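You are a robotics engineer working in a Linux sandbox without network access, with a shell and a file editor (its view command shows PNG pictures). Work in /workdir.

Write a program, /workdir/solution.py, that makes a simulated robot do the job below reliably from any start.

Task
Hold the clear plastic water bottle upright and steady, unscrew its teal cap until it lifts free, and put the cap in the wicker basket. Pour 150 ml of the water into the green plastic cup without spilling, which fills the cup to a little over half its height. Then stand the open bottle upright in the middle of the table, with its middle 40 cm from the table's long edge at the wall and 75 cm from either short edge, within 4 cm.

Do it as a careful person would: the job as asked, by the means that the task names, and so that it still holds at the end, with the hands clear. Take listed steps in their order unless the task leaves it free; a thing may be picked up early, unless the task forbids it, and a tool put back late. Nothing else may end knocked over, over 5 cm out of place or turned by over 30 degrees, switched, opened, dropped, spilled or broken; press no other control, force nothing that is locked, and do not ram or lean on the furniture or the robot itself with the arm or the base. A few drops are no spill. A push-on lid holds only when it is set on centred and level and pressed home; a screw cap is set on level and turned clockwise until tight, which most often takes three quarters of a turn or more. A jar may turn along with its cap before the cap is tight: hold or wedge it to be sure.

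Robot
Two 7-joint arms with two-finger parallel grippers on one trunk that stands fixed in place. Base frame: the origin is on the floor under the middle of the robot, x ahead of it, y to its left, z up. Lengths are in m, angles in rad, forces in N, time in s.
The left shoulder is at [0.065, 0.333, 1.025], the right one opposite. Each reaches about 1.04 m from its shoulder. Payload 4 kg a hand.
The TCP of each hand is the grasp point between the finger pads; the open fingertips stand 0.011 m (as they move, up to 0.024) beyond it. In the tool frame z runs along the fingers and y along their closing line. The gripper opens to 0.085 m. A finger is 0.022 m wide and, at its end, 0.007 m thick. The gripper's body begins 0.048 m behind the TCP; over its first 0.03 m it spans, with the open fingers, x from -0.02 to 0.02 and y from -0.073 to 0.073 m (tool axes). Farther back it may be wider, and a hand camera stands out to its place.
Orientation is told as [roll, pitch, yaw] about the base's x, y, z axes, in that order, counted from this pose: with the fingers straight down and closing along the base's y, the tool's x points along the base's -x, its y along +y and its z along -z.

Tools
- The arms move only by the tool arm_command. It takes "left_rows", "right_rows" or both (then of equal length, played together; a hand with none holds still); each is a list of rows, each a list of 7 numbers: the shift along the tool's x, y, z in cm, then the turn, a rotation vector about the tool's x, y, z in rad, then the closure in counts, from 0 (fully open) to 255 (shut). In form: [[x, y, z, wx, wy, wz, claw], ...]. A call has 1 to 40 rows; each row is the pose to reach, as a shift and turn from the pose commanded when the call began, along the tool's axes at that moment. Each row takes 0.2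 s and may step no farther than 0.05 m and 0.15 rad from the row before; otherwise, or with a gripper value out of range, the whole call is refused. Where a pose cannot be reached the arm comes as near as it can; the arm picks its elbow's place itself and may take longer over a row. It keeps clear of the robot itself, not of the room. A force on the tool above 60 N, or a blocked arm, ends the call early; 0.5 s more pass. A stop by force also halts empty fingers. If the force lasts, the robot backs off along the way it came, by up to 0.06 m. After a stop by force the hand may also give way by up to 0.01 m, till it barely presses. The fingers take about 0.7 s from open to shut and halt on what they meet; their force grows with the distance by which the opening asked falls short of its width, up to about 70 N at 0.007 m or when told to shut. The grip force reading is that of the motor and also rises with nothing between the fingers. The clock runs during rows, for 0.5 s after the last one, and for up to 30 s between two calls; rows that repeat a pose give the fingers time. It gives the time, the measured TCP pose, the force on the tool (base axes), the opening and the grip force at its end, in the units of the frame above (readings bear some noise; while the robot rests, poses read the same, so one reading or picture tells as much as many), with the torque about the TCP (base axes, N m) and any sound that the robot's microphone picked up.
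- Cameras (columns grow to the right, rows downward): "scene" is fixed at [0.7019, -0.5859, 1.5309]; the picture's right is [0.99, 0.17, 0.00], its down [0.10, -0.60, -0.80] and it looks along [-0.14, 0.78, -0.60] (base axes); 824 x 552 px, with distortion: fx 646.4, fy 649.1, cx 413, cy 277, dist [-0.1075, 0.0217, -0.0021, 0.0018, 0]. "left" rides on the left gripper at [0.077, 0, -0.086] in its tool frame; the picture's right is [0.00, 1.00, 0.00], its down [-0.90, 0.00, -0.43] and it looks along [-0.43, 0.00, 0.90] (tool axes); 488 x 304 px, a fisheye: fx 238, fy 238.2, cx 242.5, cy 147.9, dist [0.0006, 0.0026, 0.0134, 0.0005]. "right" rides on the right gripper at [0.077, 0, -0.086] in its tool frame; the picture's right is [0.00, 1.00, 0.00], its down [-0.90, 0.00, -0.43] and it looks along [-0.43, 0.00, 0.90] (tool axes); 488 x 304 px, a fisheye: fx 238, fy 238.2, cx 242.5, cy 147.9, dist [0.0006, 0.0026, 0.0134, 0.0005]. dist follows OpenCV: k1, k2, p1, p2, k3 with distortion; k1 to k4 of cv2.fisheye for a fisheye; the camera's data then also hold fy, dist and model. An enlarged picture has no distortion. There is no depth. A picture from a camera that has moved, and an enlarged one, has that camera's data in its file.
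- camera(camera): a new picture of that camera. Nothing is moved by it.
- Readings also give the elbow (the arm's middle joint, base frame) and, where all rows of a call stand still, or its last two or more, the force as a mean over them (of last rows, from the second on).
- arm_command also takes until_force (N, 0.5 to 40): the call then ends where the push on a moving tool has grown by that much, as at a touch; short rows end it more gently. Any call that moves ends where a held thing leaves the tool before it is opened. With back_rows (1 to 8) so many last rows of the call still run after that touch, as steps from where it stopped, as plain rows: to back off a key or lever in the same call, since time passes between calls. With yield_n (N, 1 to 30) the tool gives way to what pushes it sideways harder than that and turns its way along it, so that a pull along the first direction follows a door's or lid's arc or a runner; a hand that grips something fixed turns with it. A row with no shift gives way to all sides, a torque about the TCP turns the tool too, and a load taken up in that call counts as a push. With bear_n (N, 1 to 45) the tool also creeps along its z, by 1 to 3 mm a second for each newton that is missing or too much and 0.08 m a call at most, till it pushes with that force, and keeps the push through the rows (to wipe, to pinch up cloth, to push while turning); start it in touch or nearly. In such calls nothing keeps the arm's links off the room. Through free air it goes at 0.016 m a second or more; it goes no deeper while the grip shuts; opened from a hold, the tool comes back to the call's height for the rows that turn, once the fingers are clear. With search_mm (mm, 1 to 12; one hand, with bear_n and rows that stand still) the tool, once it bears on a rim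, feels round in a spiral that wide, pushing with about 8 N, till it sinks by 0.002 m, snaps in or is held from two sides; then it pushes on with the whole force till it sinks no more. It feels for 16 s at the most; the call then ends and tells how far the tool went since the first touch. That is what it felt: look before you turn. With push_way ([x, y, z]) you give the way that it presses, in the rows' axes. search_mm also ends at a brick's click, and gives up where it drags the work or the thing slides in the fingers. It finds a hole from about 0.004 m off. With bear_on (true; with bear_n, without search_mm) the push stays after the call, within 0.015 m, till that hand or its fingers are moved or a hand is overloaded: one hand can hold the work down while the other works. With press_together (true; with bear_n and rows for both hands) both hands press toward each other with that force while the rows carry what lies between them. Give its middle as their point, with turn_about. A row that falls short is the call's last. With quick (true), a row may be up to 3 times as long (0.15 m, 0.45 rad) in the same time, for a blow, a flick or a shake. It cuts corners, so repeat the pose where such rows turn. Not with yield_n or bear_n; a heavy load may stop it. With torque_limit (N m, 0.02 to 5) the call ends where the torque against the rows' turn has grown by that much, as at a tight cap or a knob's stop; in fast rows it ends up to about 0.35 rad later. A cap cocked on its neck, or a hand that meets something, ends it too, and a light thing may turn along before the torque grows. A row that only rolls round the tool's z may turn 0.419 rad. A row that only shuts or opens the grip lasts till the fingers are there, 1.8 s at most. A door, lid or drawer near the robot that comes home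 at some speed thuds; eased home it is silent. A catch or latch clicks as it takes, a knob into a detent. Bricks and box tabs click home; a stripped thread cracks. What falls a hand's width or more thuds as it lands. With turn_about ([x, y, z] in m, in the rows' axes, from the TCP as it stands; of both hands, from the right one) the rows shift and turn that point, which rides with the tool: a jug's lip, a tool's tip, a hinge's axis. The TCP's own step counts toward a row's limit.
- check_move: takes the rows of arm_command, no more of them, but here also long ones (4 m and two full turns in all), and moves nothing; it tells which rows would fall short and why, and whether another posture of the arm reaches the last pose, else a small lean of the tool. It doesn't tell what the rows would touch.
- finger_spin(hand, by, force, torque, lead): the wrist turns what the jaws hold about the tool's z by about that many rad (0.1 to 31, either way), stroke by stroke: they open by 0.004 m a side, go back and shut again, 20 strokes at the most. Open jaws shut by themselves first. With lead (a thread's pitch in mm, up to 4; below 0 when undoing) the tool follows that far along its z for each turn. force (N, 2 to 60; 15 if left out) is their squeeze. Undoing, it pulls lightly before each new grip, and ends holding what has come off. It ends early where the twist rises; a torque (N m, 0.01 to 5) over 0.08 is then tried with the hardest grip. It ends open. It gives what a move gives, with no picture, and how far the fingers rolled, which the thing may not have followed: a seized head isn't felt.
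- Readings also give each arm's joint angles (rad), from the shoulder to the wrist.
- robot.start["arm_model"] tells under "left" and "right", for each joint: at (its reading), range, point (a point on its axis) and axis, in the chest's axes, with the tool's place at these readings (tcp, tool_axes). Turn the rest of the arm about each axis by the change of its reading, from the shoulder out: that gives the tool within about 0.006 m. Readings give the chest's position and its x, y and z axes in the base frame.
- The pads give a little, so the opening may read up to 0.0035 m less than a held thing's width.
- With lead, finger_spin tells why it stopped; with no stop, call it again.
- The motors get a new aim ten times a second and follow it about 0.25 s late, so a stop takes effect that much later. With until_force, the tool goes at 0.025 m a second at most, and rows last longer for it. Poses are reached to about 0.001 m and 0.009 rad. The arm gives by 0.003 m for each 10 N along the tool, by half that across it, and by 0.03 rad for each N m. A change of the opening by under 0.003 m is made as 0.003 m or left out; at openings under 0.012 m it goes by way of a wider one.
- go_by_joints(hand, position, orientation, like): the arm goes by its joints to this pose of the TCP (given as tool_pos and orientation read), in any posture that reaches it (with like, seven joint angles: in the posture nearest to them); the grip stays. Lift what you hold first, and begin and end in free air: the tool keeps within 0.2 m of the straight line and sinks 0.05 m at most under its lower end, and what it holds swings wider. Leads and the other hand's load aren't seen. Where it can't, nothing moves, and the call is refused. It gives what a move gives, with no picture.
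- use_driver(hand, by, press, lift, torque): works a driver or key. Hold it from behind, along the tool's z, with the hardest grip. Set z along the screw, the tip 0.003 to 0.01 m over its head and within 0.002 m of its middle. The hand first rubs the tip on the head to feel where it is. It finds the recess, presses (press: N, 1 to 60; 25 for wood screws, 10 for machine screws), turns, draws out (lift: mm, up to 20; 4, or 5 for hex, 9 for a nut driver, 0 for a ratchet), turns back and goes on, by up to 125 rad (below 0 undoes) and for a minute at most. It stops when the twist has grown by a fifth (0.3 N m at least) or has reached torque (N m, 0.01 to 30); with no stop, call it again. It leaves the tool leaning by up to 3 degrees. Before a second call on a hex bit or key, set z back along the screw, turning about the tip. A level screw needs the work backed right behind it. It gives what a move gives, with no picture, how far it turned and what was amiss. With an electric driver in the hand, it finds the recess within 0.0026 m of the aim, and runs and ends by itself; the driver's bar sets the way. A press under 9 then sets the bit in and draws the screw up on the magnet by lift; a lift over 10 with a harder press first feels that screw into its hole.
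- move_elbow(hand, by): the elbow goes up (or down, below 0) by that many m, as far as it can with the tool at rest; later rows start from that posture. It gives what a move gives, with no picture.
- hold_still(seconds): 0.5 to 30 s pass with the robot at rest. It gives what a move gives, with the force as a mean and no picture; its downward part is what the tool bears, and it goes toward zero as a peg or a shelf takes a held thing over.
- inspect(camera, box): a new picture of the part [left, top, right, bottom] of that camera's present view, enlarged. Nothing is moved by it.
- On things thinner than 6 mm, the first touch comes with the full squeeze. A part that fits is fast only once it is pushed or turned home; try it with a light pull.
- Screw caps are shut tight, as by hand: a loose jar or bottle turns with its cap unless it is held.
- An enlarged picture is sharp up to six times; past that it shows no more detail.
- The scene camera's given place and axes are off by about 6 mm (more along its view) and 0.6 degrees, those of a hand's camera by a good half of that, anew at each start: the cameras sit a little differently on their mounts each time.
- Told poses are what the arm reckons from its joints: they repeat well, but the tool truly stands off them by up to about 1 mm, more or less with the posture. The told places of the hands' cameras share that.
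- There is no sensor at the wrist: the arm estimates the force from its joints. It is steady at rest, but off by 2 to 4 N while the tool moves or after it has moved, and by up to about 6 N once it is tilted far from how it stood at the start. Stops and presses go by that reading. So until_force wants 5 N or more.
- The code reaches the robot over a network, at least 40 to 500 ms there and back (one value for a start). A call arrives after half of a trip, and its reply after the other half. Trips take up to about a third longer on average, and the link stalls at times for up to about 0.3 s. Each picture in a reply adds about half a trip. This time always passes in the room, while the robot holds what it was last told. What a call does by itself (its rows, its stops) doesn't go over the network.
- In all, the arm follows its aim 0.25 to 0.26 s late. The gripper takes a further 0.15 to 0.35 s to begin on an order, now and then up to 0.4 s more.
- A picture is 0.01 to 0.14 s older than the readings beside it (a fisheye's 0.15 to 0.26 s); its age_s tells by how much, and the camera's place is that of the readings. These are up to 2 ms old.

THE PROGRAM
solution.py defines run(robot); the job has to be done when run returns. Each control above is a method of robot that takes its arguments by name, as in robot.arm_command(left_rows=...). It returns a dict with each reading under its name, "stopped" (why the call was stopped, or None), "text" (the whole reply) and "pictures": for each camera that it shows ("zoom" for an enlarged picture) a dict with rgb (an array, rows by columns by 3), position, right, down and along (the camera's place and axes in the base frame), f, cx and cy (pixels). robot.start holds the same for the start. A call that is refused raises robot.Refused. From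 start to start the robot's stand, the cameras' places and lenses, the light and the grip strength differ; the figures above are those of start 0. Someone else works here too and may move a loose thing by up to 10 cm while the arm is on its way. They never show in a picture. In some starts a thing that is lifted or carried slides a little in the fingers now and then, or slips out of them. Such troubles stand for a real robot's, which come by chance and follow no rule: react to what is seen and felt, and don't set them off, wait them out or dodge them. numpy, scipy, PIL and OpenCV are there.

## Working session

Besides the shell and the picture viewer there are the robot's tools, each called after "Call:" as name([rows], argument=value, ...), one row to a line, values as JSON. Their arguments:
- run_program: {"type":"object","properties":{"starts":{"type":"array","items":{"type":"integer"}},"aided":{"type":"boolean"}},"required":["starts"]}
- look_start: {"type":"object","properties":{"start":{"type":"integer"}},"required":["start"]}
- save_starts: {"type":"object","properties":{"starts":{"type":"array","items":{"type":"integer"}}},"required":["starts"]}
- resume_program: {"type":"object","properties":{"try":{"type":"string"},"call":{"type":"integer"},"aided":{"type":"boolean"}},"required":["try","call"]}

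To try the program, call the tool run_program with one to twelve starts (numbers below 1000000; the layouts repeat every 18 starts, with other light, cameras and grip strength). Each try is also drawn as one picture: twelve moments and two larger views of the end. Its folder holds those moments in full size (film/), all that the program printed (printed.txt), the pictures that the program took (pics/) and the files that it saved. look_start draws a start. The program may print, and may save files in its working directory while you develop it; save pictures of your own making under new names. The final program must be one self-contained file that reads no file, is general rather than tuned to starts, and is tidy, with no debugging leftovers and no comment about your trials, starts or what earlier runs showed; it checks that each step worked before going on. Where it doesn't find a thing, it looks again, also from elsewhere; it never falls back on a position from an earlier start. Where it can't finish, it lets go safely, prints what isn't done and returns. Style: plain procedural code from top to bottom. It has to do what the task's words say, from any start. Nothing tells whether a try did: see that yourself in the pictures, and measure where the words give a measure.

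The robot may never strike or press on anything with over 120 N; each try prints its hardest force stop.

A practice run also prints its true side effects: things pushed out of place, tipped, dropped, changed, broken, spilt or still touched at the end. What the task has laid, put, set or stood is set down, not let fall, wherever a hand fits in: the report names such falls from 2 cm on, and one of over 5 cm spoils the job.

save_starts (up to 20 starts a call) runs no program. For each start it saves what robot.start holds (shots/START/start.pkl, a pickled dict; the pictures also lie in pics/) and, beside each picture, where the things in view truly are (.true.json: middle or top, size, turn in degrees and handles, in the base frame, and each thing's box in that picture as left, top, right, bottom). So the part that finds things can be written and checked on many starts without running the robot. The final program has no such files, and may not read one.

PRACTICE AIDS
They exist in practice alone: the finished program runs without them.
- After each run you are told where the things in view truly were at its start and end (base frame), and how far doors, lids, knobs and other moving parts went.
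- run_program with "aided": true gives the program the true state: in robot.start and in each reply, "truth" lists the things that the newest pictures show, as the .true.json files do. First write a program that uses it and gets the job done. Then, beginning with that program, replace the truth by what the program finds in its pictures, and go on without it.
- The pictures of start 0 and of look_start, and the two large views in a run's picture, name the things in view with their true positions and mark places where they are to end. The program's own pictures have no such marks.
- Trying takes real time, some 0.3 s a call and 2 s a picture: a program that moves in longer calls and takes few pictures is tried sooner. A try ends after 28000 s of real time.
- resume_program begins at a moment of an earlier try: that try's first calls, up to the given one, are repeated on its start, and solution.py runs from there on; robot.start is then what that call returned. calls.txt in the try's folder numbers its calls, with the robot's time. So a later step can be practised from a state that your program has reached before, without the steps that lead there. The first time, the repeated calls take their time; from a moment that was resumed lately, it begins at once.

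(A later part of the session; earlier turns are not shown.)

```bash
cd /workdir; cat src/b_see.py
```

```text
# ---------------------------------------------------------------- finding things in pictures

def pixels(pic, points):
    v = (points - pic['position']) @ np.array([pic['right'], pic['down'], pic['along']]).T
    depth = np.maximum(v[..., 2], 1e-3)
    x, y = v[..., 0] / depth, v[..., 1] / depth
    if pic.get('model') == 'fisheye':
        r = np.hypot(x, y) + 1e-9
        angle = np.arctan(r)
        scale = angle * np.polyval([*pic['dist'][::-1], 1], angle ** 2) / r
        x, y = x * scale, y * scale
    elif pic.get('dist') is not None:
        k1, k2, p1, p2, k3 = pic['dist']
        r2 = np.minimum(x * x + y * y, 2.0)
        scale = np.polyval([k3, k2, k1, 1], r2)
        x, y = (x * scale + 2 * p1 * x * y + p2 * (r2 + 2 * x * x),
                y * scale + 2 * p2 * x * y + p1 * (r2 + 2 * y * y))
    return np.stack([pic['f'] * x + pic['cx'], pic.get('fy', pic['f']) * y + pic['cy']], -1)


def sample(pic, image, points):
    """The image's values where these points show; 0 outside the picture."""
    uv = pixels(pic, points)
    return map_coordinates(image, [uv[..., 1], uv[..., 0]], order=1)


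def smooth(pic, sigma=0.7):
    return cv2.GaussianBlur(pic['rgb'].astype(np.float32), (0, 0), sigma)


def colour(pic, name):
    """How much each pixel has the named colour, from 0 to 1."""
    hsv = cv2.cvtColor(smooth(pic), cv2.COLOR_RGB2HSV)
    low, high = np.array(COLOURS[name], np.float32)
    return np.clip((np.minimum(hsv - low, high - hsv) / np.float32([12, 0.12, 8])).min(2) + 0.5, 0, 1)


def tealness(pic):
    red, green, blue = cv2.split(smooth(pic))
    return ((green + blue) / 2 - red) / 250


def fit_edges(pic, image, points, normals, axes, steps, first_reach=5):
    """The shift along axes that lays the points on edges where the image falls off along their normals."""
    shift = np.zeros(3)
    for step, reach in zip(steps, (first_reach, 5, 5)):
        shifts = shift + step * grid(*[np.arange(-reach, reach + 1)] * len(axes)) @ axes
        at, across = points + shifts[:, None], normals * max(step, 0.0006)
        score = np.clip(sample(pic, image, at - across) - sample(pic, image, at + across), -0.5, 0.5).mean(1)
        shift = shifts[score.argmax()]
    return shift, score.max()


def sight_axes(pic, point):
    """Two axes across the line of sight and a longer one along it, where a picture tells least."""
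    return frame(point - pic['position'], np.array(pic['right'])).T * [[1], [1], [2.5]]


def mount_error(pic, hand):
    """How far a hand's camera sits off its told place (tool axes), from the edges of the open finger pads."""
    edges = [([-8, 42.5, 10.5], [8, 42.5, 10.5], [0, 0.7, -0.7]), ([-10.6, 42.7, -24], [-10.6, 42.7, 7], [0.7, 0.7, 0]),
             ([11, 43.8, -24], [11, 43.8, 9], [0, -1, 0]), ([11, 49.3, -24], [11, 49.3, -3], [0, 1, 0]),
             ([11, 45, -26.4], [11, 49, -26.4], [0, 0, -1]), ([-11, 42.5, -25.9], [-11, 44, -25.9], [0, 0, 1])]
    points = np.concatenate([np.linspace(a, b, 8) for a, b, _ in edges]) / 1000
    normals = np.repeat([n for _, _, n in edges], 8, 0)
    points, normals = (np.r_[v, v * [1, -1, 1]] for v in (points, normals))
    tcp, axes = tool_pose(hand)
    shift, score = fit_edges(pic, np.log(smooth(pic).max(2) + 10), tcp + points @ axes.T, normals @ axes.T,
                             axes.T * [[1], [1], [1.4]], (0.0018, 0.0006, 0.0002))
    return -axes.T @ shift if score > 0.3 else None


def find_table(pic):
    """The middle of the table top, from its outline in a hand's picture and its known length."""
    mask = cv2.morphologyEx((colour(pic, 'wood') > 0.5).astype(np.uint8), cv2.MORPH_OPEN, np.ones((3, 3)))
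    outlines = [c for c in cv2.findContours(mask, cv2.RETR_EXTERNAL, cv2.CHAIN_APPROX_NONE)[0]
                if cv2.contourArea(c) > 300]
    if not outlines:
        return None
    lens = np.array([[pic['f'], 0, pic['cx']], [0, pic['fy'], pic['cy']], [0, 0, 1]])
    xy = cv2.fisheye.undistortPoints(np.concatenate(outlines).astype(float), lens, np.array(pic['dist'], float))[:, 0]
    rays = np.c_[xy, np.ones(len(xy))] @ np.array([pic['right'], pic['down'], pic['along']])
    middle, sides, _ = cv2.minAreaRect((rays[:, :2] / -rays[:, 2:]).astype(np.float32))
    height = TABLE_LENGTH / max(sides)
    if abs(min(sides) * height - TABLE_DEPTH) > 0.04:
        return None
    return pic['position'] + height * np.array([*middle, -1])


def places(near, step):
    """Places on the table to try: round near, or all over it."""
    middle, half = (state['table'], (TABLE_DEPTH / 2, TABLE_LENGTH / 2)) if near is None else (near, (0.13, 0.13))
    return middle + grid(*[np.arange(-h, h, step) for h in half], [0.0])


def find_round_thing(pic, name, parts, near, least):
    """Where an upright round thing stands. Each part is a weight and marks as (to the camera, aside, up)."""
    feet = places(near, 0.005)
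    front = unit((pic['position'] - feet) * [1, 1, 0])
    axes = np.stack([front, np.cross(UP, front), np.broadcast_to(UP, front.shape)], 1)
    image = colour(pic, name)
    score = sum(weight * sample(pic, image, feet[:, None] + marks @ axes).mean(1) for weight, marks in parts)
    best = (score > score.max() - 0.03) & (apart(feet, feet[score.argmax()]) < 0.03)
    return feet[best].mean(0) if score.max() > least else None


def arc(radius, height, degrees, count):
    return radius * heading(np.radians(np.linspace(-degrees, degrees, count))) + height * UP


def find_cap(pic, near=None, height=CAP_TOP - 0.008):
    """The place under the cap, which is at this height over the table."""
    parts = [(1.0, arc(0.008, height, 144, 5)),
             (-1.0, np.r_[grid([0], [-0.026, 0.026], [height]), -arc(0.026, -height - 0.014, 70, 4),
                          arc(0.026, height - 0.018, 70, 4)])]
    return find_round_thing(pic, 'teal', parts, near, 0.85)


def find_bottle(pic, near=None):
    """The bottle by the two teal bands of its label; from afar or above, by its cap."""
    low, high = np.mean(BANDS, 1)
    parts = [(0.5, arc(BOTTLE_RADIUS, low, 40, 5)), (0.5, arc(BOTTLE_RADIUS, high, 40, 5)),
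             (-1.0, arc(BOTTLE_RADIUS, (low + high) / 2, 50, 5)), (-0.7, arc(BOTTLE_RADIUS, low - 0.02, 50, 3)),
             (-0.7, grid([0], [-0.043, 0.043], [low, high]))]
    foot = find_round_thing(pic, 'teal', parts, near, 0.6)
    if foot is None and state['capped'] and pic['position'][2] > state['table'][2] + 2 * CAP_TOP:
        return find_cap(pic, near)
    return foot


def find_cup(pic, near=None):
    parts = [(0.5, arc(0.03, CUP_HEIGHT, 150, 6)), (0.5, np.r_[arc(0.025, 0.01, 70, 3), arc(0.028, 0.05, 80, 3)]),
             (-1.0, np.r_[-arc(0.045, -CUP_HEIGHT, 90, 5), arc(0.041, 0, 70, 3), arc(0.043, 0.05, 90, 2)])]
    return find_round_thing(pic, 'green', parts, near, 0.6)


def find_basket(pic, near=None):
    """The basket's place and the angle of its long side. Parts out of view, or behind fingers or cap, don't count."""
    wicker = cv2.morphologyEx(colour(pic, 'wicker'), cv2.MORPH_CLOSE, np.ones((3, 3)))
    shown = 1 - cv2.dilate(np.maximum(colour(pic, 'finger'), colour(pic, 'teal')), None)
    image = cv2.blur((2 * wicker - 1) * shown, (3, 3))
    cells = state['table'] + 0.01 * grid(np.arange(-60, 61), np.arange(-90, 91), [0]).reshape(121, 181, 3)
    rim, floor = (sample(pic, image, cells + height * UP) for height in (BASKET_HEIGHT, 0.01))
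    offsets = 0.01 * grid(np.arange(-22, 23), np.arange(-22, 23), [0]).reshape(45, 45, 3)
    possible = (abs(cells - state['table'])[..., :2] < [TABLE_DEPTH / 2 - 0.05, TABLE_LENGTH / 2 - 0.05]).all(-1)
    if near is not None:
        possible &= apart(cells, near) < 0.15
    best = (0.3, None)
    for angle in np.radians(np.arange(-90, 90, 5)):
        beyond = (abs(offsets @ turned(UP, angle))[..., :2] - BASKET_HALF).max(-1)
        top, foot, around = (np.float32(m / m.sum()) for m in (beyond < 0, beyond < -0.035, abs(beyond - 0.025) < 0.015))
        parts = ((rim, top), (np.minimum(floor, 0), foot), (-np.maximum(rim, 0) / 4, around))
        score = possible * sum(cv2.filter2D(layer, -1, shape) for layer, shape in parts)
        if score.max() > best[0]:
            best = score.max(), np.r_[cells[np.unravel_index(score.argmax(), score.shape)], angle]
    return best[1]


def fit_label(pic, foot):
    """The upright bottle's foot, exactly, from a close view of the label's bands."""
    facing = frame(UP, pic['position'] - foot)
    points, normals = [], []
    for low, high in BANDS:
        ends = arc(BOTTLE_RADIUS, 0, np.degrees(np.arccos(BOTTLE_RADIUS / apart(pic['position'], foot))), 2)
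        points += [arc(BOTTLE_RADIUS, low, 65, 9), arc(BOTTLE_RADIUS, high, 65, 9)]
        normals += [np.tile(-UP, (9, 1)), np.tile(UP, (9, 1))]
        points += [ends + height * UP for height in np.linspace(low + 0.002, high - 0.002, 4)]
        normals += [unit(ends)] * 4
    points.append(-arc(BOTTLE_RADIUS, -BANDS[1][1], 65, 9))
    normals.append(np.tile(UP, (9, 1)))
    shift, score = fit_edges(pic, tealness(pic), foot + np.concatenate(points) @ facing.T,
                             np.concatenate(normals) @ facing.T, sight_axes(pic, foot + 0.1 * UP),
                             (0.003, 0.001, 0.0003))
    return foot + shift, score


def fit_cap(pic, top):
    """The middle of the cap's bright top face, seen from above."""
    rim = arc(CAP_RADIUS, 0, 175, 36)
    shift, score = fit_edges(pic, tealness(pic), top + rim, unit(rim), sight_axes(pic, top), (0.003, 0.001, 0.0003))
    return top + shift, score


def fit_rim(pic, rim):
    """The middle of the cup's rim, from its bright crest; the crest's size gives the distance."""
    image, out = smooth(pic)[..., 1], heading(np.linspace(0, 2 * np.pi, 120, endpoint=False))
    design = np.c_[out[:, :2], np.ones(len(out))]
    for reach in (0.009, 0.005, 0.003, 0.003):
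        offsets = np.arange(-reach, reach, 0.0001)
        values = sample(pic, image, rim + out[:, None] * (RIM_RADIUS + offsets)[:, None])
        crest = np.minimum(values[:, 10:-10] - values[:, :-20], values[:, 10:-10] - values[:, 20:])
        found = offsets[10:-10][crest.argmax(1)]
        fit = least_squares(lambda x: design @ x - found, np.zeros(3), loss='cauchy', f_scale=0.0004)
        dx, dy, wider = fit.x
        rim = pic['position'] + (rim + [dx, dy, 0] - pic['position']) * RIM_RADIUS / (RIM_RADIUS + wider)
    return rim, np.mean(abs(fit.fun) < 0.0005)


def fit_ring(pic):
    """The place of the bottle's neck ring in the right hand's axes; it lies in the plane between the pads."""
    tcp, axes = tool_pose('right')
    out = np.tile(np.roll(arc(1, 0, 172, 24), 1, axis=1), (2, 1))
    points = state['ring'] + out * np.repeat(RING_RADII, 24)[:, None]
    shift, score = fit_edges(pic, tealness(pic), tcp + points @ axes.T, out * np.repeat([-1, 1], 24)[:, None] @ axes.T,
                             axes.T[[0, 2]], (0.002, 0.0007, 0.0003), first_reach=22)
    return state['ring'] + axes.T @ shift, score


def water_in_cup(pic, rim):
    """Millilitres in the cup, from where the far wall's green gives way to the water's grey; 0 if none shows."""
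    red, green, blue = cv2.split(smooth(pic, 1.0))
    image = np.clip((green - red) / (red + green + blue + 10), 0, 0.22)
    far_side = arc(1, 0, 65, 27) @ frame(UP, rim - pic['position']).T
    depths = np.arange(0.015, CUP_DEPTH, 0.0002)[:, None, None]
    wall = rim + (CUP_INNER_RADIUS - CUP_TAPER * depths) * far_side - depths * UP
    sight = pic['position'] - wall
    shown = apart(wall + sight * depths / sight[..., 2:], rim) < CUP_INNER_RADIUS - 0.0015
    profile = np.array([np.median(row[ok]) for row, ok in zip(sample(pic, image, wall), shown) if ok.sum() > 8])
    step = np.convolve(profile, np.repeat([-1, 1], 8) / 8, 'valid')
    if step.max() < 0.05:
        return 0.0
    depth = depths[step.argmax() + 8].item() - 0.0001
    top, bottom = CUP_INNER_RADIUS - CUP_TAPER * depth, CUP_INNER_RADIUS - CUP_TAPER * CUP_DEPTH
    return 1e6 * np.pi / 3 * (CUP_DEPTH - depth) * (top * top + top * bottom + bottom * bottom)
```

```bash
cd /workdir; cat src/c_move.py src/z_debug.py
```

```text
# ---------------------------------------------------------------- moving and looking

def reading(hand, name):
    return state['reading'][hand + '_' + name]


def play(robot, hand, rows, **options):
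    """Runs rows of shift (m) and turn in the tool's axes. Tells whether a force or torque ended them."""
    rows = [[*(100 * np.array(row[:3], float)).tolist(), *map(float, row[3:]), state['claw'][hand]] for row in rows]
    state['reading'] = robot.arm_command(**{hand + '_rows': rows}, **options)
    stopped = state['reading']['stopped']
    if stopped and 'left the tool' in stopped:
        raise Slipped(f'the {hand} hand lost its hold')
    if stopped and not options:
        raise Stuck(f'the {hand} arm was {stopped}')
    return bool(stopped)


def follow(robot, hand, poses, **options):
    for first in range(0, len(poses), 40):
        tcp, axes = tool_pose(hand)
        rows = [[*axes.T @ (p - tcp), *Rotation.from_matrix(axes.T @ a).as_rotvec()] for p, a in poses[first:first + 40]]
        if play(robot, hand, rows, **options):
            return True
    return False


def line(start, end, step, turn, ease=True):
    """Poses from start to end, at most step and turn apart."""
    rotation = Rotation.from_matrix(end[1] @ start[1].T).as_rotvec()
    length = max(np.linalg.norm(end[0] - start[0]) / step, np.linalg.norm(rotation) / turn, 0.1)
    shares = np.linspace(0, 1, int(np.ceil(length * (1.5 if ease else 1))) + 1)[1:]
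    shares = shares ** 2 * (3 - 2 * shares) if ease else shares
    return [(start[0] + s * (end[0] - start[0]), turned(rotation, s) @ start[1]) for s in shares]


def move(robot, hand, position, axes=None, step=0.04, turn=0.13, within=0.01):
    start = tool_pose(hand)
    follow(robot, hand, line(start, (position, start[1] if axes is None else axes), step, turn))
    if np.linalg.norm(tool_pose(hand)[0] - position) > within:
        raise Stuck(f'the {hand} hand cannot reach {np.round(position, 2)}')


def rise(robot, hand, height, **options):
    """Straight up, till the TCP is at least this high over the table."""
    tcp = tool_pose(hand)[0]
    if tcp[2] < state['table'][2] + height - 0.002:
        move(robot, hand, np.r_[tcp[:2], state['table'][2] + height], **options)


def feel_down(robot, hand, way, force):
    """Lowers the hand by this much at most, and tells whether it touched something."""
    tcp, axes = tool_pose(hand)
    return follow(robot, hand, line((tcp, axes), (tcp - way * UP, axes), 0.003, 1, ease=False), until_force=force)


def roll(robot, hand, angle):
    for _ in range(2):
        play(robot, hand, [[0, 0, 0, 0, 0, a] for a in np.linspace(0, angle / 2, 6)[1:]])


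def grip(robot, hand, claw):
    """Sets the closure and gives the grip force. Letting go on purpose is no slip."""
    state['claw'][hand] = int(claw)
    state['reading'] = robot.arm_command(**{hand + '_rows': [[0, 0, 0, 0, 0, 0, int(claw)]] * 2})
    return reading(hand, 'gripper_force')


def wait(robot, seconds):
    state['reading'] = robot.hold_still(seconds=seconds)


def change_posture(robot, hand, position, axes, like):
    with warnings.catch_warnings():
        warnings.simplefilter('ignore')
        orientation = Rotation.from_matrix(axes @ FINGERS_DOWN).as_euler('xyz')
    state['reading'] = robot.go_by_joints(hand=hand, position=np.array(position, float).tolist(),
                                          orientation=orientation.tolist(), like=like)
    if state['reading']['stopped']:
        error = Slipped if 'left the tool' in state['reading']['stopped'] else Stuck
        raise error(f"the {hand} arm was {state['reading']['stopped']}")


def corrected(pic, camera):
    if camera not in state['mount']:
        return pic
    return dict(pic, position=np.array(pic['position']) + tool_pose(camera)[1] @ state['mount'][camera])


def look(robot, camera):
    return corrected(robot.camera(camera=camera)['pictures'][camera], camera)


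def zoom(robot, camera, pic, point, half):
    """An enlarged picture of what lies within half of this point, as pic shows it."""
    size = np.array(pic['rgb'].shape[1::-1])
    reach = min(half * pic['f'] / np.linalg.norm(point - pic['position']), size[1] / 2)
    middle = np.clip(pixels(pic, point), reach, size - reach)
    reply = robot.inspect(camera=camera, box=[int(v) for v in (*middle - reach, *middle + reach)])
    return corrected(reply['pictures']['zoom'], camera)


def survey_view(robot, aside=0.0):
    """Takes the left hand up to where its camera overlooks the table, and gives the picture."""
    if 'table' in state:
        rise(robot, 'left', 0.33, within=0.1)
    eye = np.array([0.40, 0.2 + aside, 1.44])
    change_posture(robot, 'left', *viewing_pose(eye, eye + [0.32, -aside / 2, -0.65], np.array([1.0, 0, 1])),
                   like=[0.5, -0.3, -0.1, 1.6, 0.3, 1.2, -0.6])
    return look(robot, 'left')


def search(robot, name, find, pic, near=None):
    """Finds a thing in this picture; failing that, in new ones from other places."""
    found = find(pic, near)
    for aside in (0.0, 0.12, -0.12):
        if found is None:
            found = find(survey_view(robot, aside))
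        if found is None and aside == 0:
            found = find(look(robot, 'scene'))
    if found is None:
        raise Stuck(f'the {name} is nowhere to be seen')
    return found


# ---------------------------------------------------------------- where there is room

def in_basket(points):
    """Places in the basket's own axes."""
    return (points - state['basket'][:3]) @ turned(UP, state['basket'][3])


def room_for_hand(feet, along):
    """The gap to cup and basket of the right hand that holds the bottle at these feet, its fingers along."""
    room = np.inf
    for back, radius in ((0.0, 0.058), (0.04, 0.073), (0.1, 0.073), (0.16, 0.073), (0.24, 0.055), (0.32, 0.055)):
        points = feet - back * along
        beyond = abs(in_basket(points)[..., :2]) - BASKET_HALF
        to_basket = np.linalg.norm(np.maximum(beyond, 0), axis=-1) + np.minimum(beyond.max(-1), 0)
        room = np.minimum(room, np.minimum(to_basket, apart(points, state['cup']) - RIM_RADIUS) - radius)
    return room


def right_reaches(feet, along):
    wrist = apart(feet - WRIST_TO_TCP * along, SHOULDERS['right'])
    return (wrist > 0.275) & (wrist < 0.69)


def left_reaches(points):
    """Whether the left hand gets there with its fingers straight down."""
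    return np.linalg.norm(points + WRIST_TO_TCP * UP - SHOULDERS['left'], axis=-1) < 0.693


def best_hold(feet, cost):
    """Of these places for the bottle, the best one, and the way that the right fingers point there."""
    yaws = np.radians(np.arange(-40, 71, 5))
    feet, along = feet[:, None], heading(yaws)
    total = cost[:, None] + 0.03 * abs(yaws - 0.3) - 3 * np.minimum(room_for_hand(feet, along), 0.03)
    total += ~(right_reaches(feet, along) & right_reaches(feet - 0.12 * along, along))
    place, yaw = np.unravel_index(total.argmin(), total.shape)
    return feet[place, 0], along[yaw]




# ---- debug harness (not part of the program)
import pickle as _pk, time as _time
np.set_printoptions(precision=4, suppress=True, linewidth=200)
_T = {}
_print = print
_LOG = open('log.txt', 'w')
def _log(*a):
    _print(*a, file=_LOG, flush=True)
_N = [0]
def _truth(r):
    for t in r.get('truth', []) or []:
        if t['name'] in ('water bottle', 'plastic cup', 'wicker basket') or (t['name'] == 'bottle cap' and abs(t['size'][0] - 0.033) < 0.002 and abs(t['size'][2] - 0.016) < 0.002):
            old = _T.get(t['name'])
            if old and t['name'] in ('plastic cup', 'wicker basket') and np.linalg.norm(np.subtract(old['centre'], t['centre'])) > 0.003:
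                _log('   !!MOVED', t['name'], old['centre'], t['centre'], t['yaw']); print('!!MOVED', t['name'], _N[0])
            _T[t['name']] = t
def _tr():
    if 'water bottle' not in _T: return ''
    b = _T['water bottle']; p, R = tool_pose('right')
    return f" B={b['centre']} tilt={b['tilt']} yaw={b['yaw']} inR={np.round(1000 * R.T @ (np.array(b['centre']) - p))} cap={_T.get('bottle cap', {}).get('centre')}"
class _Robot:
    def __init__(s, r): s.r = r; s.start = r.start; s.Refused = r.Refused
    def __getattr__(s, n):
        def call(**k):
            r = getattr(s.r, n)(**k); _truth(r); _N[0] += 1
            heard = [l for l in r['text'].split('\n') if l.startswith('heard')]
            if n in ('arm_command', 'go_by_joints', 'hold_still'):
                h = 'left' if 'left_rows' in k or k.get('hand') == 'left' else 'right'
                state['reading'] = r
                _log(f"  #{_N[0]} {r['time_s']} {n[:3]} {h[0]} n={len(k.get(h + '_rows', []))} p={r[h + '_tool_pos']} c={state['claw'][h]} w={r[h + '_gripper_width']} g={r[h + '_gripper_force']} F={r.get(h + '_mean force', r[h + '_ft_force'])} Mz={r[h + '_moment'][2]} q={np.round(r[h + '_joint angles'], 1).tolist()}{_tr()}", heard or '', (r['stopped'] or '')[:75])
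            return r
        return call
def _wrap(name, save=False):
    f = globals()[name]
    def g(*a, **k):
        t = _time.process_time()
        if not save: _log(f'>> {name}')
        out = f(*a, **k)
        if save:
            _log(f'  #{_N[0]} {name} -> {out} cpu={_time.process_time() - t:.2f}')
            _pk.dump({'args': a, 'kw': k, 'out': out, 'state': {x: y for x, y in state.items() if x != 'reading'}, 'reading': {x: y for x, y in state['reading'].items() if x not in ('pictures', 'arm_model')}, 'truth': dict(_T)}, open(f'd_{_N[0]:03d}_{name}.pkl', 'wb'))
        return out
    g.__name__ = name
    globals()[name] = g
for _n in ('mount_error', 'find_table', 'find_bottle', 'find_cap', 'find_cup', 'find_basket', 'fit_label', 'fit_cap', 'fit_rim', 'fit_ring', 'water_in_cup'): _wrap(_n, True)
for _n in ('survey', 'take_bottle', 'approach_bottle', 'carry_bottle', 'set_bottle_down', 'sight_cap', 'twist_cap_off', 'stow_cap', 'line_up_with_cup', 'stand_upright', 'pour', 'pour_most', 'top_up', 'stand_bottle_in_the_middle', 'pick_up_cap'):
    if _n in globals(): _wrap(_n)
_run = run
def run(robot):
    _T.clear(); _N[0] = 0; _truth(robot.start)
    _run(_Robot(robot))
    print('END', {k: v for k, v in state.items() if k in ('poured', 'table', 'bottle', 'cup')})
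```

```bash
cd /workdir; cat src/d_steps.py
```

```text
# ---------------------------------------------------------------- the table and what is on it

def survey(robot):
    """Checks the hands' cameras against their fingers, then finds the table, bottle, cup and basket."""
    for hand in ('left', 'right'):
        if reading(hand, 'gripper_width') < 0.083:
            grip(robot, hand, 0)
        error = mount_error(look(robot, hand), hand)
        if error is None:
            roll(robot, hand, -0.8)
            error = mount_error(look(robot, hand), hand)
        state['mount'][hand] = np.zeros(3) if error is None else error
    for aside in (0.0, -0.12, 0.12):
        pic = survey_view(robot, aside)
        table = find_table(pic)
        if table is not None:
            break
    else:
        raise Stuck('the edges of the table are nowhere to be seen')
    state['table'] = table
    for name, find in (('bottle', find_bottle), ('cup', find_cup), ('basket', find_basket)):
        state[name] = search(robot, name, find, pic)
    change_posture(robot, 'right', [0.49, 0.0, table[2] + 0.37], frame(heading(0.2), UP),
                   like=[0.6, 0.4, -0.4, 2.4, -0.6, -1.4, 0.3])


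# ---------------------------------------------------------------- holding and carrying the bottle

def holds_bottle():
    return reading('right', 'gripper_force') > 3 and reading('right', 'gripper_width') > 0.055


def squeeze_bottle(robot):
    """Closes on the thin bottle firmly, but short of crushing it; in one go, since small changes overshoot."""
    grip(robot, 'right', BOTTLE_CLOSURE)
    if not holds_bottle():
        raise Slipped('the right hand closed on nothing')
    state['ring'] = np.array([RING_HEIGHT - GRIP_HEIGHT, 0, 0])


def centre_on_bottle(robot):
    """Puts the open right hand exactly round the bottle that stands between its fingers, if it does."""
    tcp, axes = tool_pose('right')
    foot, score = fit_label(look(robot, 'right'), np.r_[tcp[:2], state['table'][2]])
    if score < 0.03 or abs(foot[2] - state['table'][2]) > 0.008:
        return False
    state['bottle'] = np.r_[foot[:2], state['table'][2]]
    move(robot, 'right', state['bottle'] + GRIP_HEIGHT * UP, frame(axes[:, 2] * [1, 1, 0], UP), step=0.01)
    return True


def approach_bottle(robot):
    """Brings the open right hand round the bottle, looking on the way. Gives up if the bottle has moved."""
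    foot, along = best_hold(state['bottle'][None], np.zeros(1))
    axes = frame(along, UP)
    rise(robot, 'right', 0.32, within=0.05)
    move(robot, 'right', foot - 0.12 * along + 0.32 * UP, axes, within=0.04)
    for back, height in ((0.12, 0.17), (0.07, GRIP_HEIGHT)):
        move(robot, 'right', foot - back * along + height * UP, axes, within=0.04)
        pic = look(robot, 'right')
        state['bottle'] = search(robot, 'bottle', find_bottle, pic, foot)
        seen, score = fit_label(pic, state['bottle'])
        if apart(state['bottle'], foot) > 0.03 or score < 0.025:
            return False
        foot = state['bottle'] = seen
    state['table'][2] = foot[2]
    move(robot, 'right', foot - 0.06 * along + GRIP_HEIGHT * UP, step=0.015)
    move(robot, 'right', foot + GRIP_HEIGHT * UP, step=0.015)
    return True


def take_bottle(robot):
    """Grips the standing bottle anew with the right hand, which may be round it already."""
    grip(robot, 'right', 0)
    near = apart(tool_pose('right')[0], state['bottle']) < 0.02
    for _ in range(5):
        if (near or approach_bottle(robot)) and centre_on_bottle(robot):
            return squeeze_bottle(robot)
        near = False
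    raise Stuck('the right hand did not get round the bottle')


def carry_bottle(robot, foot, along):
    """Carries the bottle upright to over this place: just clear of the table, or over cup and basket."""
    start, end = tool_pose('right'), (foot + GRIP_HEIGHT * UP, frame(along, UP))
    free = all(room_for_hand(p, a[:, 2]) > 0.01 for p, a in line(start, end, 0.02, 0.1))
    lift = 0.02 if free else BASKET_HEIGHT + 0.035
    rise(robot, 'right', GRIP_HEIGHT + lift, step=0.02, within=0.03)
    move(robot, 'right', end[0] + lift * UP, end[1], step=0.025, turn=0.08, within=0.03)
    if not holds_bottle():
        raise Slipped('the bottle has left the right hand')


def set_bottle_down(robot):
    tcp = tool_pose('right')[0]
    foot = np.r_[tcp[:2], state['table'][2]]
    if tcp[2] > foot[2] + GRIP_HEIGHT + 0.05:
        move(robot, 'right', foot + (GRIP_HEIGHT + 0.045) * UP, step=0.02)
    if not feel_down(robot, 'right', tool_pose('right')[0][2] - foot[2] - GRIP_HEIGHT + 0.02, 5):
        raise Stuck('the bottle did not meet the table')
    state['bottle'] = foot


# ---------------------------------------------------------------- the cap

def holds_cap():
    return state['claw']['left'] == 255 and 0.012 < reading('left', 'gripper_width') < 0.04


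def left_hand_over_table(robot):
    """Readies the left hand, fingers down, with its wrist in the middle of its travel."""
    rise(robot, 'left', 0.33, within=0.1)
    change_posture(robot, 'left', [0.45, 0.25, state['table'][2] + 0.42], frame(-UP, heading(0.0)),
                   like=[0.6, 0.3, 0.45, 1.1, -0.15, 1.8, -0.25])


def bring_bottle_in_reach(robot):
    """Stands the bottle, in the right hand, where the left hand can come down on its cap."""
    if not holds_bottle():
        take_bottle(robot)
    if left_reaches(state['bottle'] + (CAP_TOP + 0.06) * UP):
        return
    feet = places(None, 0.01)
    feet = feet[left_reaches(feet + (CAP_TOP + 0.068) * UP) & (feet[:, 0] > state['table'][0] - TABLE_DEPTH / 2 + 0.11)]
    carry_bottle(robot, *best_hold(feet, apart(feet, state['bottle'])))
    set_bottle_down(robot)
    take_bottle(robot)


def sight_cap(robot):
    """The top of the cap, seen from above from two opposite sides; the wrist is then wound up for the turn."""
    top = state['bottle'] + CAP_TOP * UP
    left_hand_over_table(robot)
    move(robot, 'left', top + 0.06 * UP, within=0.02)
    seen = []
    for turn in (0, np.pi):
        if turn:
            roll(robot, 'left', turn)
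        pic = zoom(robot, 'left', look(robot, 'left'), top, 0.04)
        middle, score = fit_cap(pic, top)
        if score < 0.12:
            return None
        sight = middle - pic['position']
        seen.append(middle + sight * (top[2] - middle[2]) / sight[2])
    return np.mean(seen, 0) if apart(*seen) < 0.015 else None


def twist_cap_off(robot, top, press):
    """Grips the cap and gives it most of a turn. Tells whether it then lifts free."""
    axes = frame(-UP, tool_pose('left')[1][:, 0])
    grip(robot, 'left', 100)
    move(robot, 'left', top + 0.03 * UP, axes, step=0.01)
    move(robot, 'left', top + 0.01 * UP, axes, step=0.005)
    grip(robot, 'left', 255)
    if not holds_cap():
        return False
    play(robot, 'left', [[0, 0, press, 0, 0, 0]] * 2)
    slack = reading('left', 'moment')[2]
    play(robot, 'left', [[0, 0, 0, 0, 0, -a] for a in np.linspace(0.04, 0.56, 14)])
    if abs(reading('left', 'moment')[2] - slack) > 0.42:
        return False
    play(robot, 'left', [[0, 0, -press, 0, 0, 0]])
    for _ in range(2):
        play(robot, 'left', [[0, 0, -0.004 * a / (2 * np.pi), 0, 0, -a] for a in np.linspace(0.2, 2.6, 13)])
    if not play(robot, 'left', [[0, 0, -z, 0, 0, 0] for z in np.linspace(0.002, 0.014, 7)], until_force=9):
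        return holds_cap()
    return False


def unscrew_cap(robot):
    """Takes the cap off while the right hand holds the bottle. Pressing down helps to keep the bottle from turning."""
    for press in (0.003, 0.005, 0.005, 0.007):
        bring_bottle_in_reach(robot)
        top = sight_cap(robot)
        if top is not None and twist_cap_off(robot, top, press):
            state['capped'] = False
            rise(robot, 'left', CAP_TOP + 0.06, step=0.015, within=0.03)
            return roll(robot, 'left', 2.6)
        grip(robot, 'left', 0)
        rise(robot, 'left', CAP_TOP + 0.06, within=0.03)
        take_bottle(robot)
    raise Stuck('the cap does not come off')


def come_over_basket(robot):
    """Brings the left hand down to just over the basket's rim, looking on the way. Gives up if the basket has moved."""
    for height in (0.29, 0.17):
        foot, lengthwise = state['basket'][:3], heading(state['basket'][3])
        move(robot, 'left', foot - 0.04 * lengthwise + height * UP, frame(-UP, lengthwise), within=0.03)
        state['basket'] = search(robot, 'basket', find_basket, look(robot, 'left'), foot)
        if apart(state['basket'][:3], foot) > 0.025 or apart(tool_pose('left')[0], foot) > 0.08:
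            return False
    return True


def lay_cap_in_basket(robot):
    """Sets the held cap down on the basket's floor."""
    for _ in range(4):
        rise(robot, 'left', 0.29, within=0.03)
        if come_over_basket(robot):
            break
    else:
        raise Stuck('the basket does not stay in place')
    move(robot, 'left', np.r_[tool_pose('left')[0][:2], state['table'][2] + 0.06], step=0.02)
    if not feel_down(robot, 'left', 0.05, 6):
        raise Stuck("the cap did not meet the basket's floor")
    grip(robot, 'left', 110)
    rise(robot, 'left', 0.18, within=0.03)
    grip(robot, 'left', 0)


def stow_cap(robot):
    lay_cap_in_basket(robot)
    cap = find_cap(look(robot, 'left'), state['basket'][:3], 0.018)
    if cap is None or (abs(in_basket(cap)[:2]) > BASKET_HALF).any():
        raise Stuck('the cap is not in the basket')


# ---------------------------------------------------------------- pouring

def pouring_way():
    """The way that the right fingers point while pouring; the bottle's mouth tips to their left."""
    yaws = np.radians(np.arange(-40, 71, 5))
    along = heading(yaws)
    feet = state['cup'] - 0.125 * np.cross(UP, along)
    cost = abs(yaws - 0.25) + 9 * ~(right_reaches(feet, along) & right_reaches(feet - 0.03 * along, along))
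    return along[(cost + 9 * (room_for_hand(feet, along) < 0.005)).argmin()]


def watch_cup(robot, along):
    """Sets the left camera opposite the bottle, looking down into the cup. Gives its picture."""
    toward = turned(UP, np.radians(105)) @ along
    target = state['cup'] + 0.08 * UP
    eye = target + 0.32 * (np.cos(np.radians(59)) * toward + np.sin(np.radians(59)) * UP)
    position, axes = viewing_pose(eye, target, turned(UP, np.radians(-70)) @ toward)
    move(robot, 'left', position + 0.08 * toward + 0.06 * UP, axes, within=0.06)
    move(robot, 'left', position, axes, within=0.04)
    return look(robot, 'left')


def left_hand_aside(robot):
    rise(robot, 'left', 0.3, within=0.1)
    move(robot, 'left', np.array([0.45, 0.33, state['table'][2] + 0.42]), frame(-UP, heading(0.0)), within=0.1)


def beside_cup(along, tilt):
    """The right hand's pose, high beside the cup, with the bottle tipped towards it by this many degrees."""
    return (state['cup'] - 0.125 * np.cross(UP, along) + 0.17 * UP, turned(-along, np.radians(tilt)) @ frame(along, UP))


def pouring_pose(along, tilt):
    """The right hand's pose with the bottle's lip over the cup's middle, and shoulder and foot clear."""
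    angle, ahead = np.radians(tilt), np.cross(UP, along)
    axes = turned(-along, angle) @ frame(along, UP)
    over = max(0.015, 0.015 + 0.045 / np.tan(angle), 0.07 + MOUTH_HEIGHT * np.cos(angle) - CUP_HEIGHT)
    lip = state['cup'] + 0.005 * ahead + (CUP_HEIGHT + over) * UP
    mouth = lip + MOUTH_RADIUS * (np.sin(angle) * UP - np.cos(angle) * ahead)
    return mouth - axes @ (state['ring'] + [MOUTH_HEIGHT - RING_HEIGHT, 0, 0]), axes


def tip(robot, along, tilts):
    follow(robot, 'right', [pouring_pose(along, tilt) for tilt in tilts])


def stand_upright(robot, along):
    move(robot, 'right', *beside_cup(along, 62), step=0.012, turn=0.04, within=0.03)
    move(robot, 'right', *beside_cup(along, 0), turn=0.07, within=0.03)


def inspect_cup(robot, pic):
    """Millilitres in the cup, or None if it has moved. Also notes how the bottle now sits in the fingers."""
    rim = state['cup'] + CUP_HEIGHT * UP
    close = zoom(robot, 'left', pic, rim + 0.002 * UP, 0.06)
    seen, fit = fit_rim(close, rim)
    if fit < 0.4 or apart(seen, rim) > 0.008:
        return None
    ring, score = fit_ring(close)
    if score > 0.06 and np.linalg.norm(ring - state['ring']) > 0.003:
        state['ring'] = ring
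    return water_in_cup(close, seen)


def line_up_with_cup(robot):
    """Brings the tipped bottle over the cup. Gives the way of the fingers and the left camera's picture."""
    for _ in range(4):
        left_hand_aside(robot)
        along, cup = pouring_way(), state['cup']
        carry_bottle(robot, beside_cup(along, 0)[0] - 0.17 * UP, along)
        pic = watch_cup(robot, along)
        state['cup'] = search(robot, 'cup', find_cup, pic, cup)
        if apart(state['cup'], cup) > 0.025:
            continue
        rim, fit = fit_rim(zoom(robot, 'left', pic, state['cup'] + 0.1 * UP, 0.07), state['cup'] + CUP_HEIGHT * UP)
        if fit < 0.4:
            continue
        state['cup'] = np.r_[rim[:2], state['table'][2]]
        move(robot, 'right', *beside_cup(along, 0), step=0.02, within=0.02)
        move(robot, 'right', *beside_cup(along, 62), turn=0.07)
        move(robot, 'right', *pouring_pose(along, 70), step=0.012, turn=0.04)
        if inspect_cup(robot, pic) is not None:
            return along, pic
        stand_upright(robot, along)
    raise Stuck('the bottle cannot be lined up with the cup')


def pour_most(robot, along, pic):
    """Tips the bottle for a thin, steady stream till the cup is nearly filled to the mark. Gives the last tilt."""
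    tip(robot, along, np.linspace(70, 75, 5))
    tilt, before, then = 75, None, state['reading']['time_s']
    while tilt < 110:
        volume = inspect_cup(robot, pic)
        if volume is None:
            break
        period = max(state['reading']['time_s'] - then, 1)
        flow = 0 if before is None else min(max(volume - before, 0) / period, 30 if before else 12)
        if volume + flow * (0.6 + period) > WANTED_ML - 5:
            break
        before, then = volume, state['reading']['time_s']
        wanted = np.clip((WANTED_ML - volume) / 4, 6, 14)
        tilt += np.clip(0.08 * (wanted - flow) + 0.03 * flow * period, -1.5, 1.0)
        tip(robot, along, [tilt])
    return tilt


def top_up(robot, along, pic, tilt):
    """Lets the water settle and adds short dashes till the amount is right. Gives the amount, if the cup stayed."""
    for dashes_left in range(6, -1, -1):
        tip(robot, along, [tilt - 3, tilt - 6, tilt - 7])
        wait(robot, 3)
        volume = inspect_cup(robot, pic)
        if volume is None or volume > WANTED_ML - 4 or tilt > 110 or not dashes_left:
            break
        tilt += min(WANTED_ML - volume, 30) / 30
        tip(robot, along, [*np.linspace(tilt - 7, tilt, 7)[1:], *[tilt] * 3])
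    tip(robot, along, np.linspace(tilt - 7, 70, 10))
    wait(robot, 2)
    return volume


def pour(robot):
    for _ in range(3):
        if not holds_bottle():
            take_bottle(robot)
        along, pic = line_up_with_cup(robot)
        volume = top_up(robot, along, pic, pour_most(robot, along, pic))
        stand_upright(robot, along)
        if volume is not None:
            state['poured'] = volume
            return left_hand_aside(robot)
    raise Stuck('the cup does not stay in view')


# ---------------------------------------------------------------- the whole job

def stand_bottle_in_the_middle(robot):
    feet = state['table'] + grid(*[np.arange(-0.02, 0.021, 0.01)] * 2, [0.0])
    feet = feet[apart(feet, state['table']) < 0.023]
    foot, along = best_hold(feet, apart(feet, state['table']))
    carry_bottle(robot, foot, along)
    set_bottle_down(robot)
    grip(robot, 'right', 0)
    move(robot, 'right', tool_pose('right')[0] - 0.12 * along, step=0.02, within=0.05)
    pic = look(robot, 'right')
    state['bottle'] = search(robot, 'bottle', find_bottle, pic, foot)
    rise(robot, 'right', 0.3, within=0.1)


def run(robot):
    state.clear()
    state.update(reading=robot.start, claw={'left': 0, 'right': 0}, mount={}, capped=True)
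    try:
        for step in (survey, unscrew_cap, stow_cap, pour, stand_bottle_in_the_middle):
            step(robot)
    except (Stuck, robot.Refused) as why:
        print('Not done:', step.__name__, why)
```

```bash
cd /workdir; cat dev/mk5.sh; cat dev/x8.py; cat dev/x10.py; ls runs | tail -70 | tr '\n' ' '
```

```text
cd /workdir; cat src/a_head.py src/b_see.py src/c_move.py src/d_steps.py dev/$1.py > solution.py; echo "$2" >> solution.py

def run(robot):
    T = {t['name']: t for t in robot.start['truth']}
    b = np.array(T['water bottle']['centre']); b[2] = 0.79
    state.update(claw={'left': 0, 'right': 0}, mount={}, table=np.array([0.85, 0.1, 0.79]), reading=robot.start)
    along = heading(YAW); axes = frame(along, UP)
    change_posture(robot, 'right', [0.49, 0.0, 0.79 + 0.37], frame(heading(0.2), UP), like=[0.6, 0.4, -0.4, 2.4, -0.6, -1.4, 0.3])
    move(robot, 'right', b - 0.09 * along + 0.3 * UP, axes)
    move(robot, 'right', b - 0.09 * along + 0.1 * UP, axes)
    move(robot, 'right', b + 0.1 * UP, axes, step=0.015)
    def go(claws, w=0):
        r = robot.arm_command(right_rows=[[-w * (i + 1) / len(claws), 0, 0, 0, 0, 0, c] for i, c in enumerate(claws)])
        t = state.get('t', 0); state['t'] = r['time_s']
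        return f"{r['right_gripper_width'] * 1000 - 60:.1f}/{r['right_gripper_force']:.0f}" + ('CRACK' if 'crack' in r['text'] else '') + ('S' if r['stopped'] else ''), r['time_s'] - t
    for claws, w in PLAN:
        out = []
        for i in range(N):
            o0, _ = go([0], -w)
            o, dt = go(claws, w)
            out.append(o + ('(CRACK)' if 'CRACK' in o0 else ''))
            if 'CRACK' in out[-1]: break
        print(claws, w, f'[{dt:.1f}]', ' '.join(out))
        if 'CRACK' in out[-1]: break

def run(robot):
    T = {t['name']: t for t in robot.start['truth']}
    b = np.array(T['water bottle']['centre']); b[2] = 0.79
    state.update(claw={'left': 0, 'right': 0}, mount={}, table=np.array([0.85, 0.1, 0.79]), reading=robot.start)
    along = heading(0.3); axes = frame(along, UP)
    move(robot, 'left', tool_pose('left')[0] + [0, 0.2, 0.05], within=0.2)
    change_posture(robot, 'right', [0.49, 0.0, 0.79 + 0.37], frame(heading(0.2), UP), like=[0.6, 0.4, -0.4, 2.4, -0.6, -1.4, 0.3])
    move(robot, 'right', b - 0.09 * along + 0.3 * UP, axes)
    move(robot, 'right', b - 0.09 * along + 0.1 * UP, axes)
    move(robot, 'right', b + 0.1 * UP, axes, step=0.015)
    def go(c):
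        grip(robot, 'right', c); r = state['reading']
        return f"{r['right_gripper_width'] * 1000 - 60:.1f}/{r['right_gripper_force']:.0f}" + ('CRACK' if 'crack' in r['text'] else '') + ('S' if r['stopped'] else '')
    def bottle():
        return [x for x in state['reading']['truth'] if x['name'] == 'water bottle'][0]
    out = []
    for off in OFFS:
        t = bottle(); flat = (t['yaw'] + 105 - 5) % 30 + 5
        yaw = (flat + off - 2) % 30 + 2
        move(robot, 'right', np.r_[t['centre'][:2], 0.89] + SIDE * np.cross(UP, along), frame(heading(np.radians(yaw)), UP), step=0.015)
        o = [go(c) for c in SEQ]
        out.append(f"{off}:" + '>'.join(o) + f"({bottle()['yaw'] - t['yaw']:+.0f})")
        if 'CRACK' in out[-1] or 'CRACK' in go(0): break
    print(' '.join(out))
026_start13 026_start18 026_start2 027_start12 027_start13 027_start15 027_start18 028_start12 028_start15 028_start18 029_start2 030_start12 030_start18 031_start12 031_start13 031_start18 032_start12 032_start13 032_start18 032_start2 032_start4 033_start12 033_start13 033_start18 033_start2 034_start12 034_start18 035_start12 035_start13 035_start18 036_start18 036_start2 037_start12 037_start13 037_start18 037_start2 038_start12 038_start13 038_start18 038_start2 039_start12 039_start13 039_start18 039_start2 040_start0 040_start1 040_start10 040_start11 040_start14 040_start3 040_start4 040_start5 040_start6 040_start7 040_start8 040_start9 041_start13 041_start2 041_start4 042_start1 042_start13 042_start18 042_start3 042_start6 042_start9 043_start12 043_start15 043_start18 044_start18 044_start2 
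```

```bash
cd /workdir; for r in 021_start12 023_start12 024_start12 026_start12 043*; do echo "== $r"; head -c 2500 runs/$r/printed.txt; done
```

```text
== 021_start12
48 two 69.9/3/1.8 69.9/2/1.9 69.9/3/1.9 69.9/2/1.7 69.9/2/1.7 69.9/2/1.7 69.9/3/1.7 69.9/2/1.7 69.9/2/1.7 69.9/2/1.7 69.9/3/1.7 69.9/3/1.7 69.9/3/1.7 69.9/2/1.7
48 one 69.9/2/1.5>69.9/2/1.1 69.9/2/1.9>69.9/2/1.1 69.9/2/1.4>69.9/2/1.1 69.9/3/1.5>69.9/2/1.0 69.9/2/1.7>69.9/2/1.1 69.9/3/1.5>69.9/3/1.1 69.9/3/1.6>69.9/3/1.1 69.9/3/1.5>69.9/2/1.0 69.9/2/1.5>69.9/2/1.0 69.9/2/1.6>69.9/2/1.0 69.9/2/1.5>69.9/2/1.0 69.9/2/1.5>69.9/2/1.1 69.9/3/1.4>69.9/3/1.1 69.9/3/1.5>69.9/3/1.1
48 six 69.9/3/2.5 69.9/2/2.7 69.9/3/2.7 69.9/3/2.5 69.9/2/2.7 69.9/2/2.5 69.9/2/2.4 69.9/3/2.5 69.9/3/2.5 69.9/3/2.5 69.9/2/2.5 69.9/2/2.6 69.9/2/2.5 69.9/3/2.5
48 via 69.9/2/1.7 69.9/2/1.7 69.9/2/1.7 69.9/2/1.6 69.9/2/1.5 69.9/2/1.7 69.9/2/2.1 69.9/2/1.7 69.9/3/1.5 69.9/3/1.7 69.9/2/1.7 69.9/3/1.9 69.9/3/1.5 69.9/2/1.7
52 two 69.9/17/1.8 69.9/17/1.7 69.9/16/1.6 69.9/18/1.9 69.9/17/1.9 69.9/17/1.9 69.9/17/1.9 69.9/17/2.1 69.9/16/1.9 69.9/17/1.9 69.9/18/1.7 69.9/16/1.7 69.9/18/1.9 69.9/17/1.7
52 one 69.9/17/1.9>69.9/17/1.0 69.9/18/1.7>69.9/17/1.1 69.9/17/1.5>69.9/17/1.0 69.9/17/1.5>69.9/18/1.1 69.9/16/1.7>69.9/17/1.0 69.9/17/1.7>69.9/17/1.2 69.9/17/1.7>69.9/18/1.0 70.5/18/1.7>70.5/17/1.0 70.5/17/1.7>70.5/17/1.1 70.5/16/1.5>70.5/17/1.0 70.5/17/1.6>70.5/18/1.1 70.5/18/1.7>70.5/17/1.1 70.5/18/1.7>70.5/18/1.0 70.5/17/1.7>70.5/17/1.0
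52 six 70.5/18/2.8 70.5/18/2.8 70.5/17/2.5 70.5/18/2.7 70.5/17/2.7 70.5/17/2.7 70.7/17/3.0 70.7/17/2.6 70.7/22/2.5 70.7/23/2.5 70.7/23/2.6 70.7/18/2.7 70.7/23/2.6 70.7/22/2.7
52 via 70.7/21/1.7 70.7/22/2.0 71.3/21/1.5 71.3/19/1.9 71.3/24/1.6 71.3/19/1.7 71.3/23/1.7 71.3/25/1.7 71.3/24/1.7 71.3/23/1.6 71.3/24/1.7 71.3/23/1.7 71.6/27/1.9 71.6/27/1.7
58 two 71.6/40/2.3 71.3/43/1.7 71.3/42/1.9 71.3/42/1.8 71.3/42/1.9 71.3/40/2.7 71.3/43/1.9 71.3/44/1.8 71.3/40/1.9 71.3/40/2.4 70.7/43/2.0 70.7/41/1.9 70.7/40/1.9 70.7/37/2.2
58 one 70.5/40/1.7>70.5/33/1.1 70.5/31/1.7>70.5/31/1.0 70.5/31/1.7>70.5/31/1.0 69.9/31/1.5>69.9/32/1.1 69.9/30/2.1>69.9/30/1.1 69.9/31/1.5>69.9/30/1.1 69.7/30/1.7>69.7/30/1.1 69.7/28/1.7>69.7/28/1.0 69.7/28/1.6>69.7/28/1.1 69.7/22/1.6>69.7/23/1.1 69.7/24/2.0>69.7/23/1.1 69.1/24/1.8>69.1/24/1.1 69.1/23/1.9>69.1/24/1.1 69.1/23/1.5>69.1/23/1.1
58 six 68.9/17/2.4 68.9/18/2.7 68.9/18/2.5 68.9/16/2.5 68.3/18/2.7 68.3/15/2.7 68.3/17/2.8 68.3/17/2.7 68.3/17/2.9 68.0/17/3.0 68.0/16/2.7 68.0/16/2.4 68.0/15/2.5 67.5/16/2.4
58 via 67.5/15/1.8 67.5/15/1.8 67.5/40/1.4 67.2/51/1.5 69.7/2/2.4S 67.2/3/1.5 67.2/3/1.6 67.2/3/1.5 67.2/3/1.5 67.2/3/1.7 67.2/3/1.9 67.2/2/1== 023_start12
76 -4.1/37CRACK
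== 024_start12
from35 9.9/2CRACK
== 026_start12
82 -0.3/17 -0.3/13 -0.9/15 -0.9/15 -0.3/14 -0.3/11 -0.9/12 -0.9/15
== 043*
==> runs/043_start12/printed.txt <==
44 10.5: 10.5/1[1.6]>10.5/0 10.5/1[1.5]>10.5/1 10.5/1[1.6]>10.5/1 10.5/0[1.6]>10.5/1
46 9.9: 10.5/1[1.6]>10.5/0 10.5/1[1.6]>10.5/1 10.5/0[1.6]>10.5/1 10.5/1[1.6]>10.5/0
47 9.5: 10.5/5[1.6]>10.5/5 10.5/1[1.7]>10.5/1 10.5/5[1.5]>10.5/4 10.5/2[1.6]>10.5/2
48 9.2: 10.5/5[1.7]>10.5/5 10.5/6[1.6]>10.5/6 10.5/4[1.5]>10.5/4 10.5/6[1.7]>10.5/6
49 8.9: 10.5/64[1.6]>18.8/0 10.5/50[1.6]>10.5/7 10.5/55[1.5]>10.5/35 10.5/51[1.7]>10.5/64
50 8.5: 10.5/17[1.5]>10.5/17 10.5/18[1.6]>10.5/18 10.5/16[1.5]>10.5/16 10.5/17[1.7]>10.5/16
51 8.2: 10.5/17[1.5]>10.5/18 10.5/17[1.5]>10.5/17 10.5/17[1.5]>10.5/17 10.5/18[1.6]>10.5/17
52 7.9: 10.5/16[1.5]>10.5/17 10.5/17[1.5]>10.5/18 10.5/17[1.6]>10.5/17 10.5/17[1.5]>10.5/18
53 7.5: 10.5/19[1.5]>10.5/19 10.5/19[1.5]>10.5/20 10.7/16[1.6]>10.7/19 10.5/16[1.6]>10.5/19
54 7.2: 10.5/23[1.5]>10.5/24 10.7/24[1.6]>10.7/24 10.7/23[1.6]>10.7/23 10.7/23[1.5]>10.7/23
56 6.5: 10.7/33[1.6]>10.7/32 10.7/32[1.6]>10.7/32 10.7/24[1.6]>10.7/32 10.7/32[1.6]>10.7/32
58 5.9: 10.7/42[1.6]>10.7/42 11.3/41[1.6]>11.3/41 11.3/42[1.5]>11.3/42 10.7/37[1.6]>10.7/37
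61 4.9: 10.7/50[1.6]>10.7/40 10.7/48[1.6]>10.7/40 10.7/47[1.5]>10.7/40 10.7/48[1.5]>10.7/41

==> runs/043_start15/printed.txt <==
Traceback (most recent call last):
  File "solution.py", line 863, in run
    move(robot, 'right', b - 0.07 * along + Z * UP, axes, within=0.1)
    ~~~~^^^^^^^^^^^^^^^^^^^^^^^^^^^^^^^^^^^^^^^^^^^^^^^^^^^^^^^^^^^^^
  File "solution.py", line 356, in move
    raise Stuck(f'the {hand} hand cannot reach {np.round(position, 2)}')
<run_path>.Stuck: the right hand cannot reach [ 0.55 -0.15  0.86]

==> runs/043_start18/printed.txt <==
44 10.5: 10.9/2[1.4]>10.9/1 10.9/2[1.4]>10.9/1 10.9/1[1.4]>10.9/2 10.9/2[1.5]>10.9/2
46 9.9: 10.9/2[1.4]>10.9/2 10.9/1[1.5]>10.9/2 10.9/1[1.5]>10.9/2 10.9/2[1.5]>10.9/1
47 9.5: 10.9/6[1.5]>10.9/6 10.5/2[1.5]>10.5/2 10.5/6[1.4]>10.5/5 10.5/2[1.4]>10.5/2
48 9.2: 10.5/6[1.4]>10.5/6 10.5/7[1.4]>10.5/7 10.5/7[1.5]>10.5/7 10.5/8[1.4]>10.5/7
49 8.9: 10.5/18[1.4]>10.5/19 10.5/18[1.4]>10.5/19 10.5/18[1.4]>10.5/18 10.5/18[1.5]>10.5/18
50 8.5: 10.5/20[1.5]>10.5/21 10.5/20[1.5]>10.5/20 10.5/20[1.4]>10.5/20 10.5/20[1.4]>10.5/21
51 8.2: 10.5/20[1.4]>10.5/20 10.5/19[1.4]>10.5/20 10.5/18[1.4]>10.5/17 10.5/19[1.5]>10.5/19
52 7.9: 10.5/19[1.5]>10.5/19 10.5/20[1.4]>10.5/19 10.5/20[1.4]>10.5/21 10.5/20[1.4]>10.5/19
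53 7.5: 10.5/22[1.4]>10.5/22 10.5/22[1.4]>10.5/21 10.5/17[1.4]>10.5/22 10.5/22[1.4]>10.5/21
54 7.2: 10.5/32[1.4]>10.5/32 10.5/32[1.4]>10.5/33 10.5/27[1.4]>10.5/27 10.9/32[1.5]>10.9/32
56 6.5: 10.9/37[1.4]>10.9/37 10.9/26[1.4]>10.9/37 10.9/40[1.4]>10.9/41 10.9/42[1.4]>10.9/42
58 5.9: 10.9/47[1.4]>10.9/47 10.9/54[1.4]>10.9/46 11.2/54[1.6]>11.2/46 11.2/54[1.4]>11.2/46
61 4.9: 11.2/59[1.5]>11.2/58 11.2/59[1.4]>11.2/59 11.2/66[1.5]>11.2/64 11.2/67[1.5]>11.2/66
```

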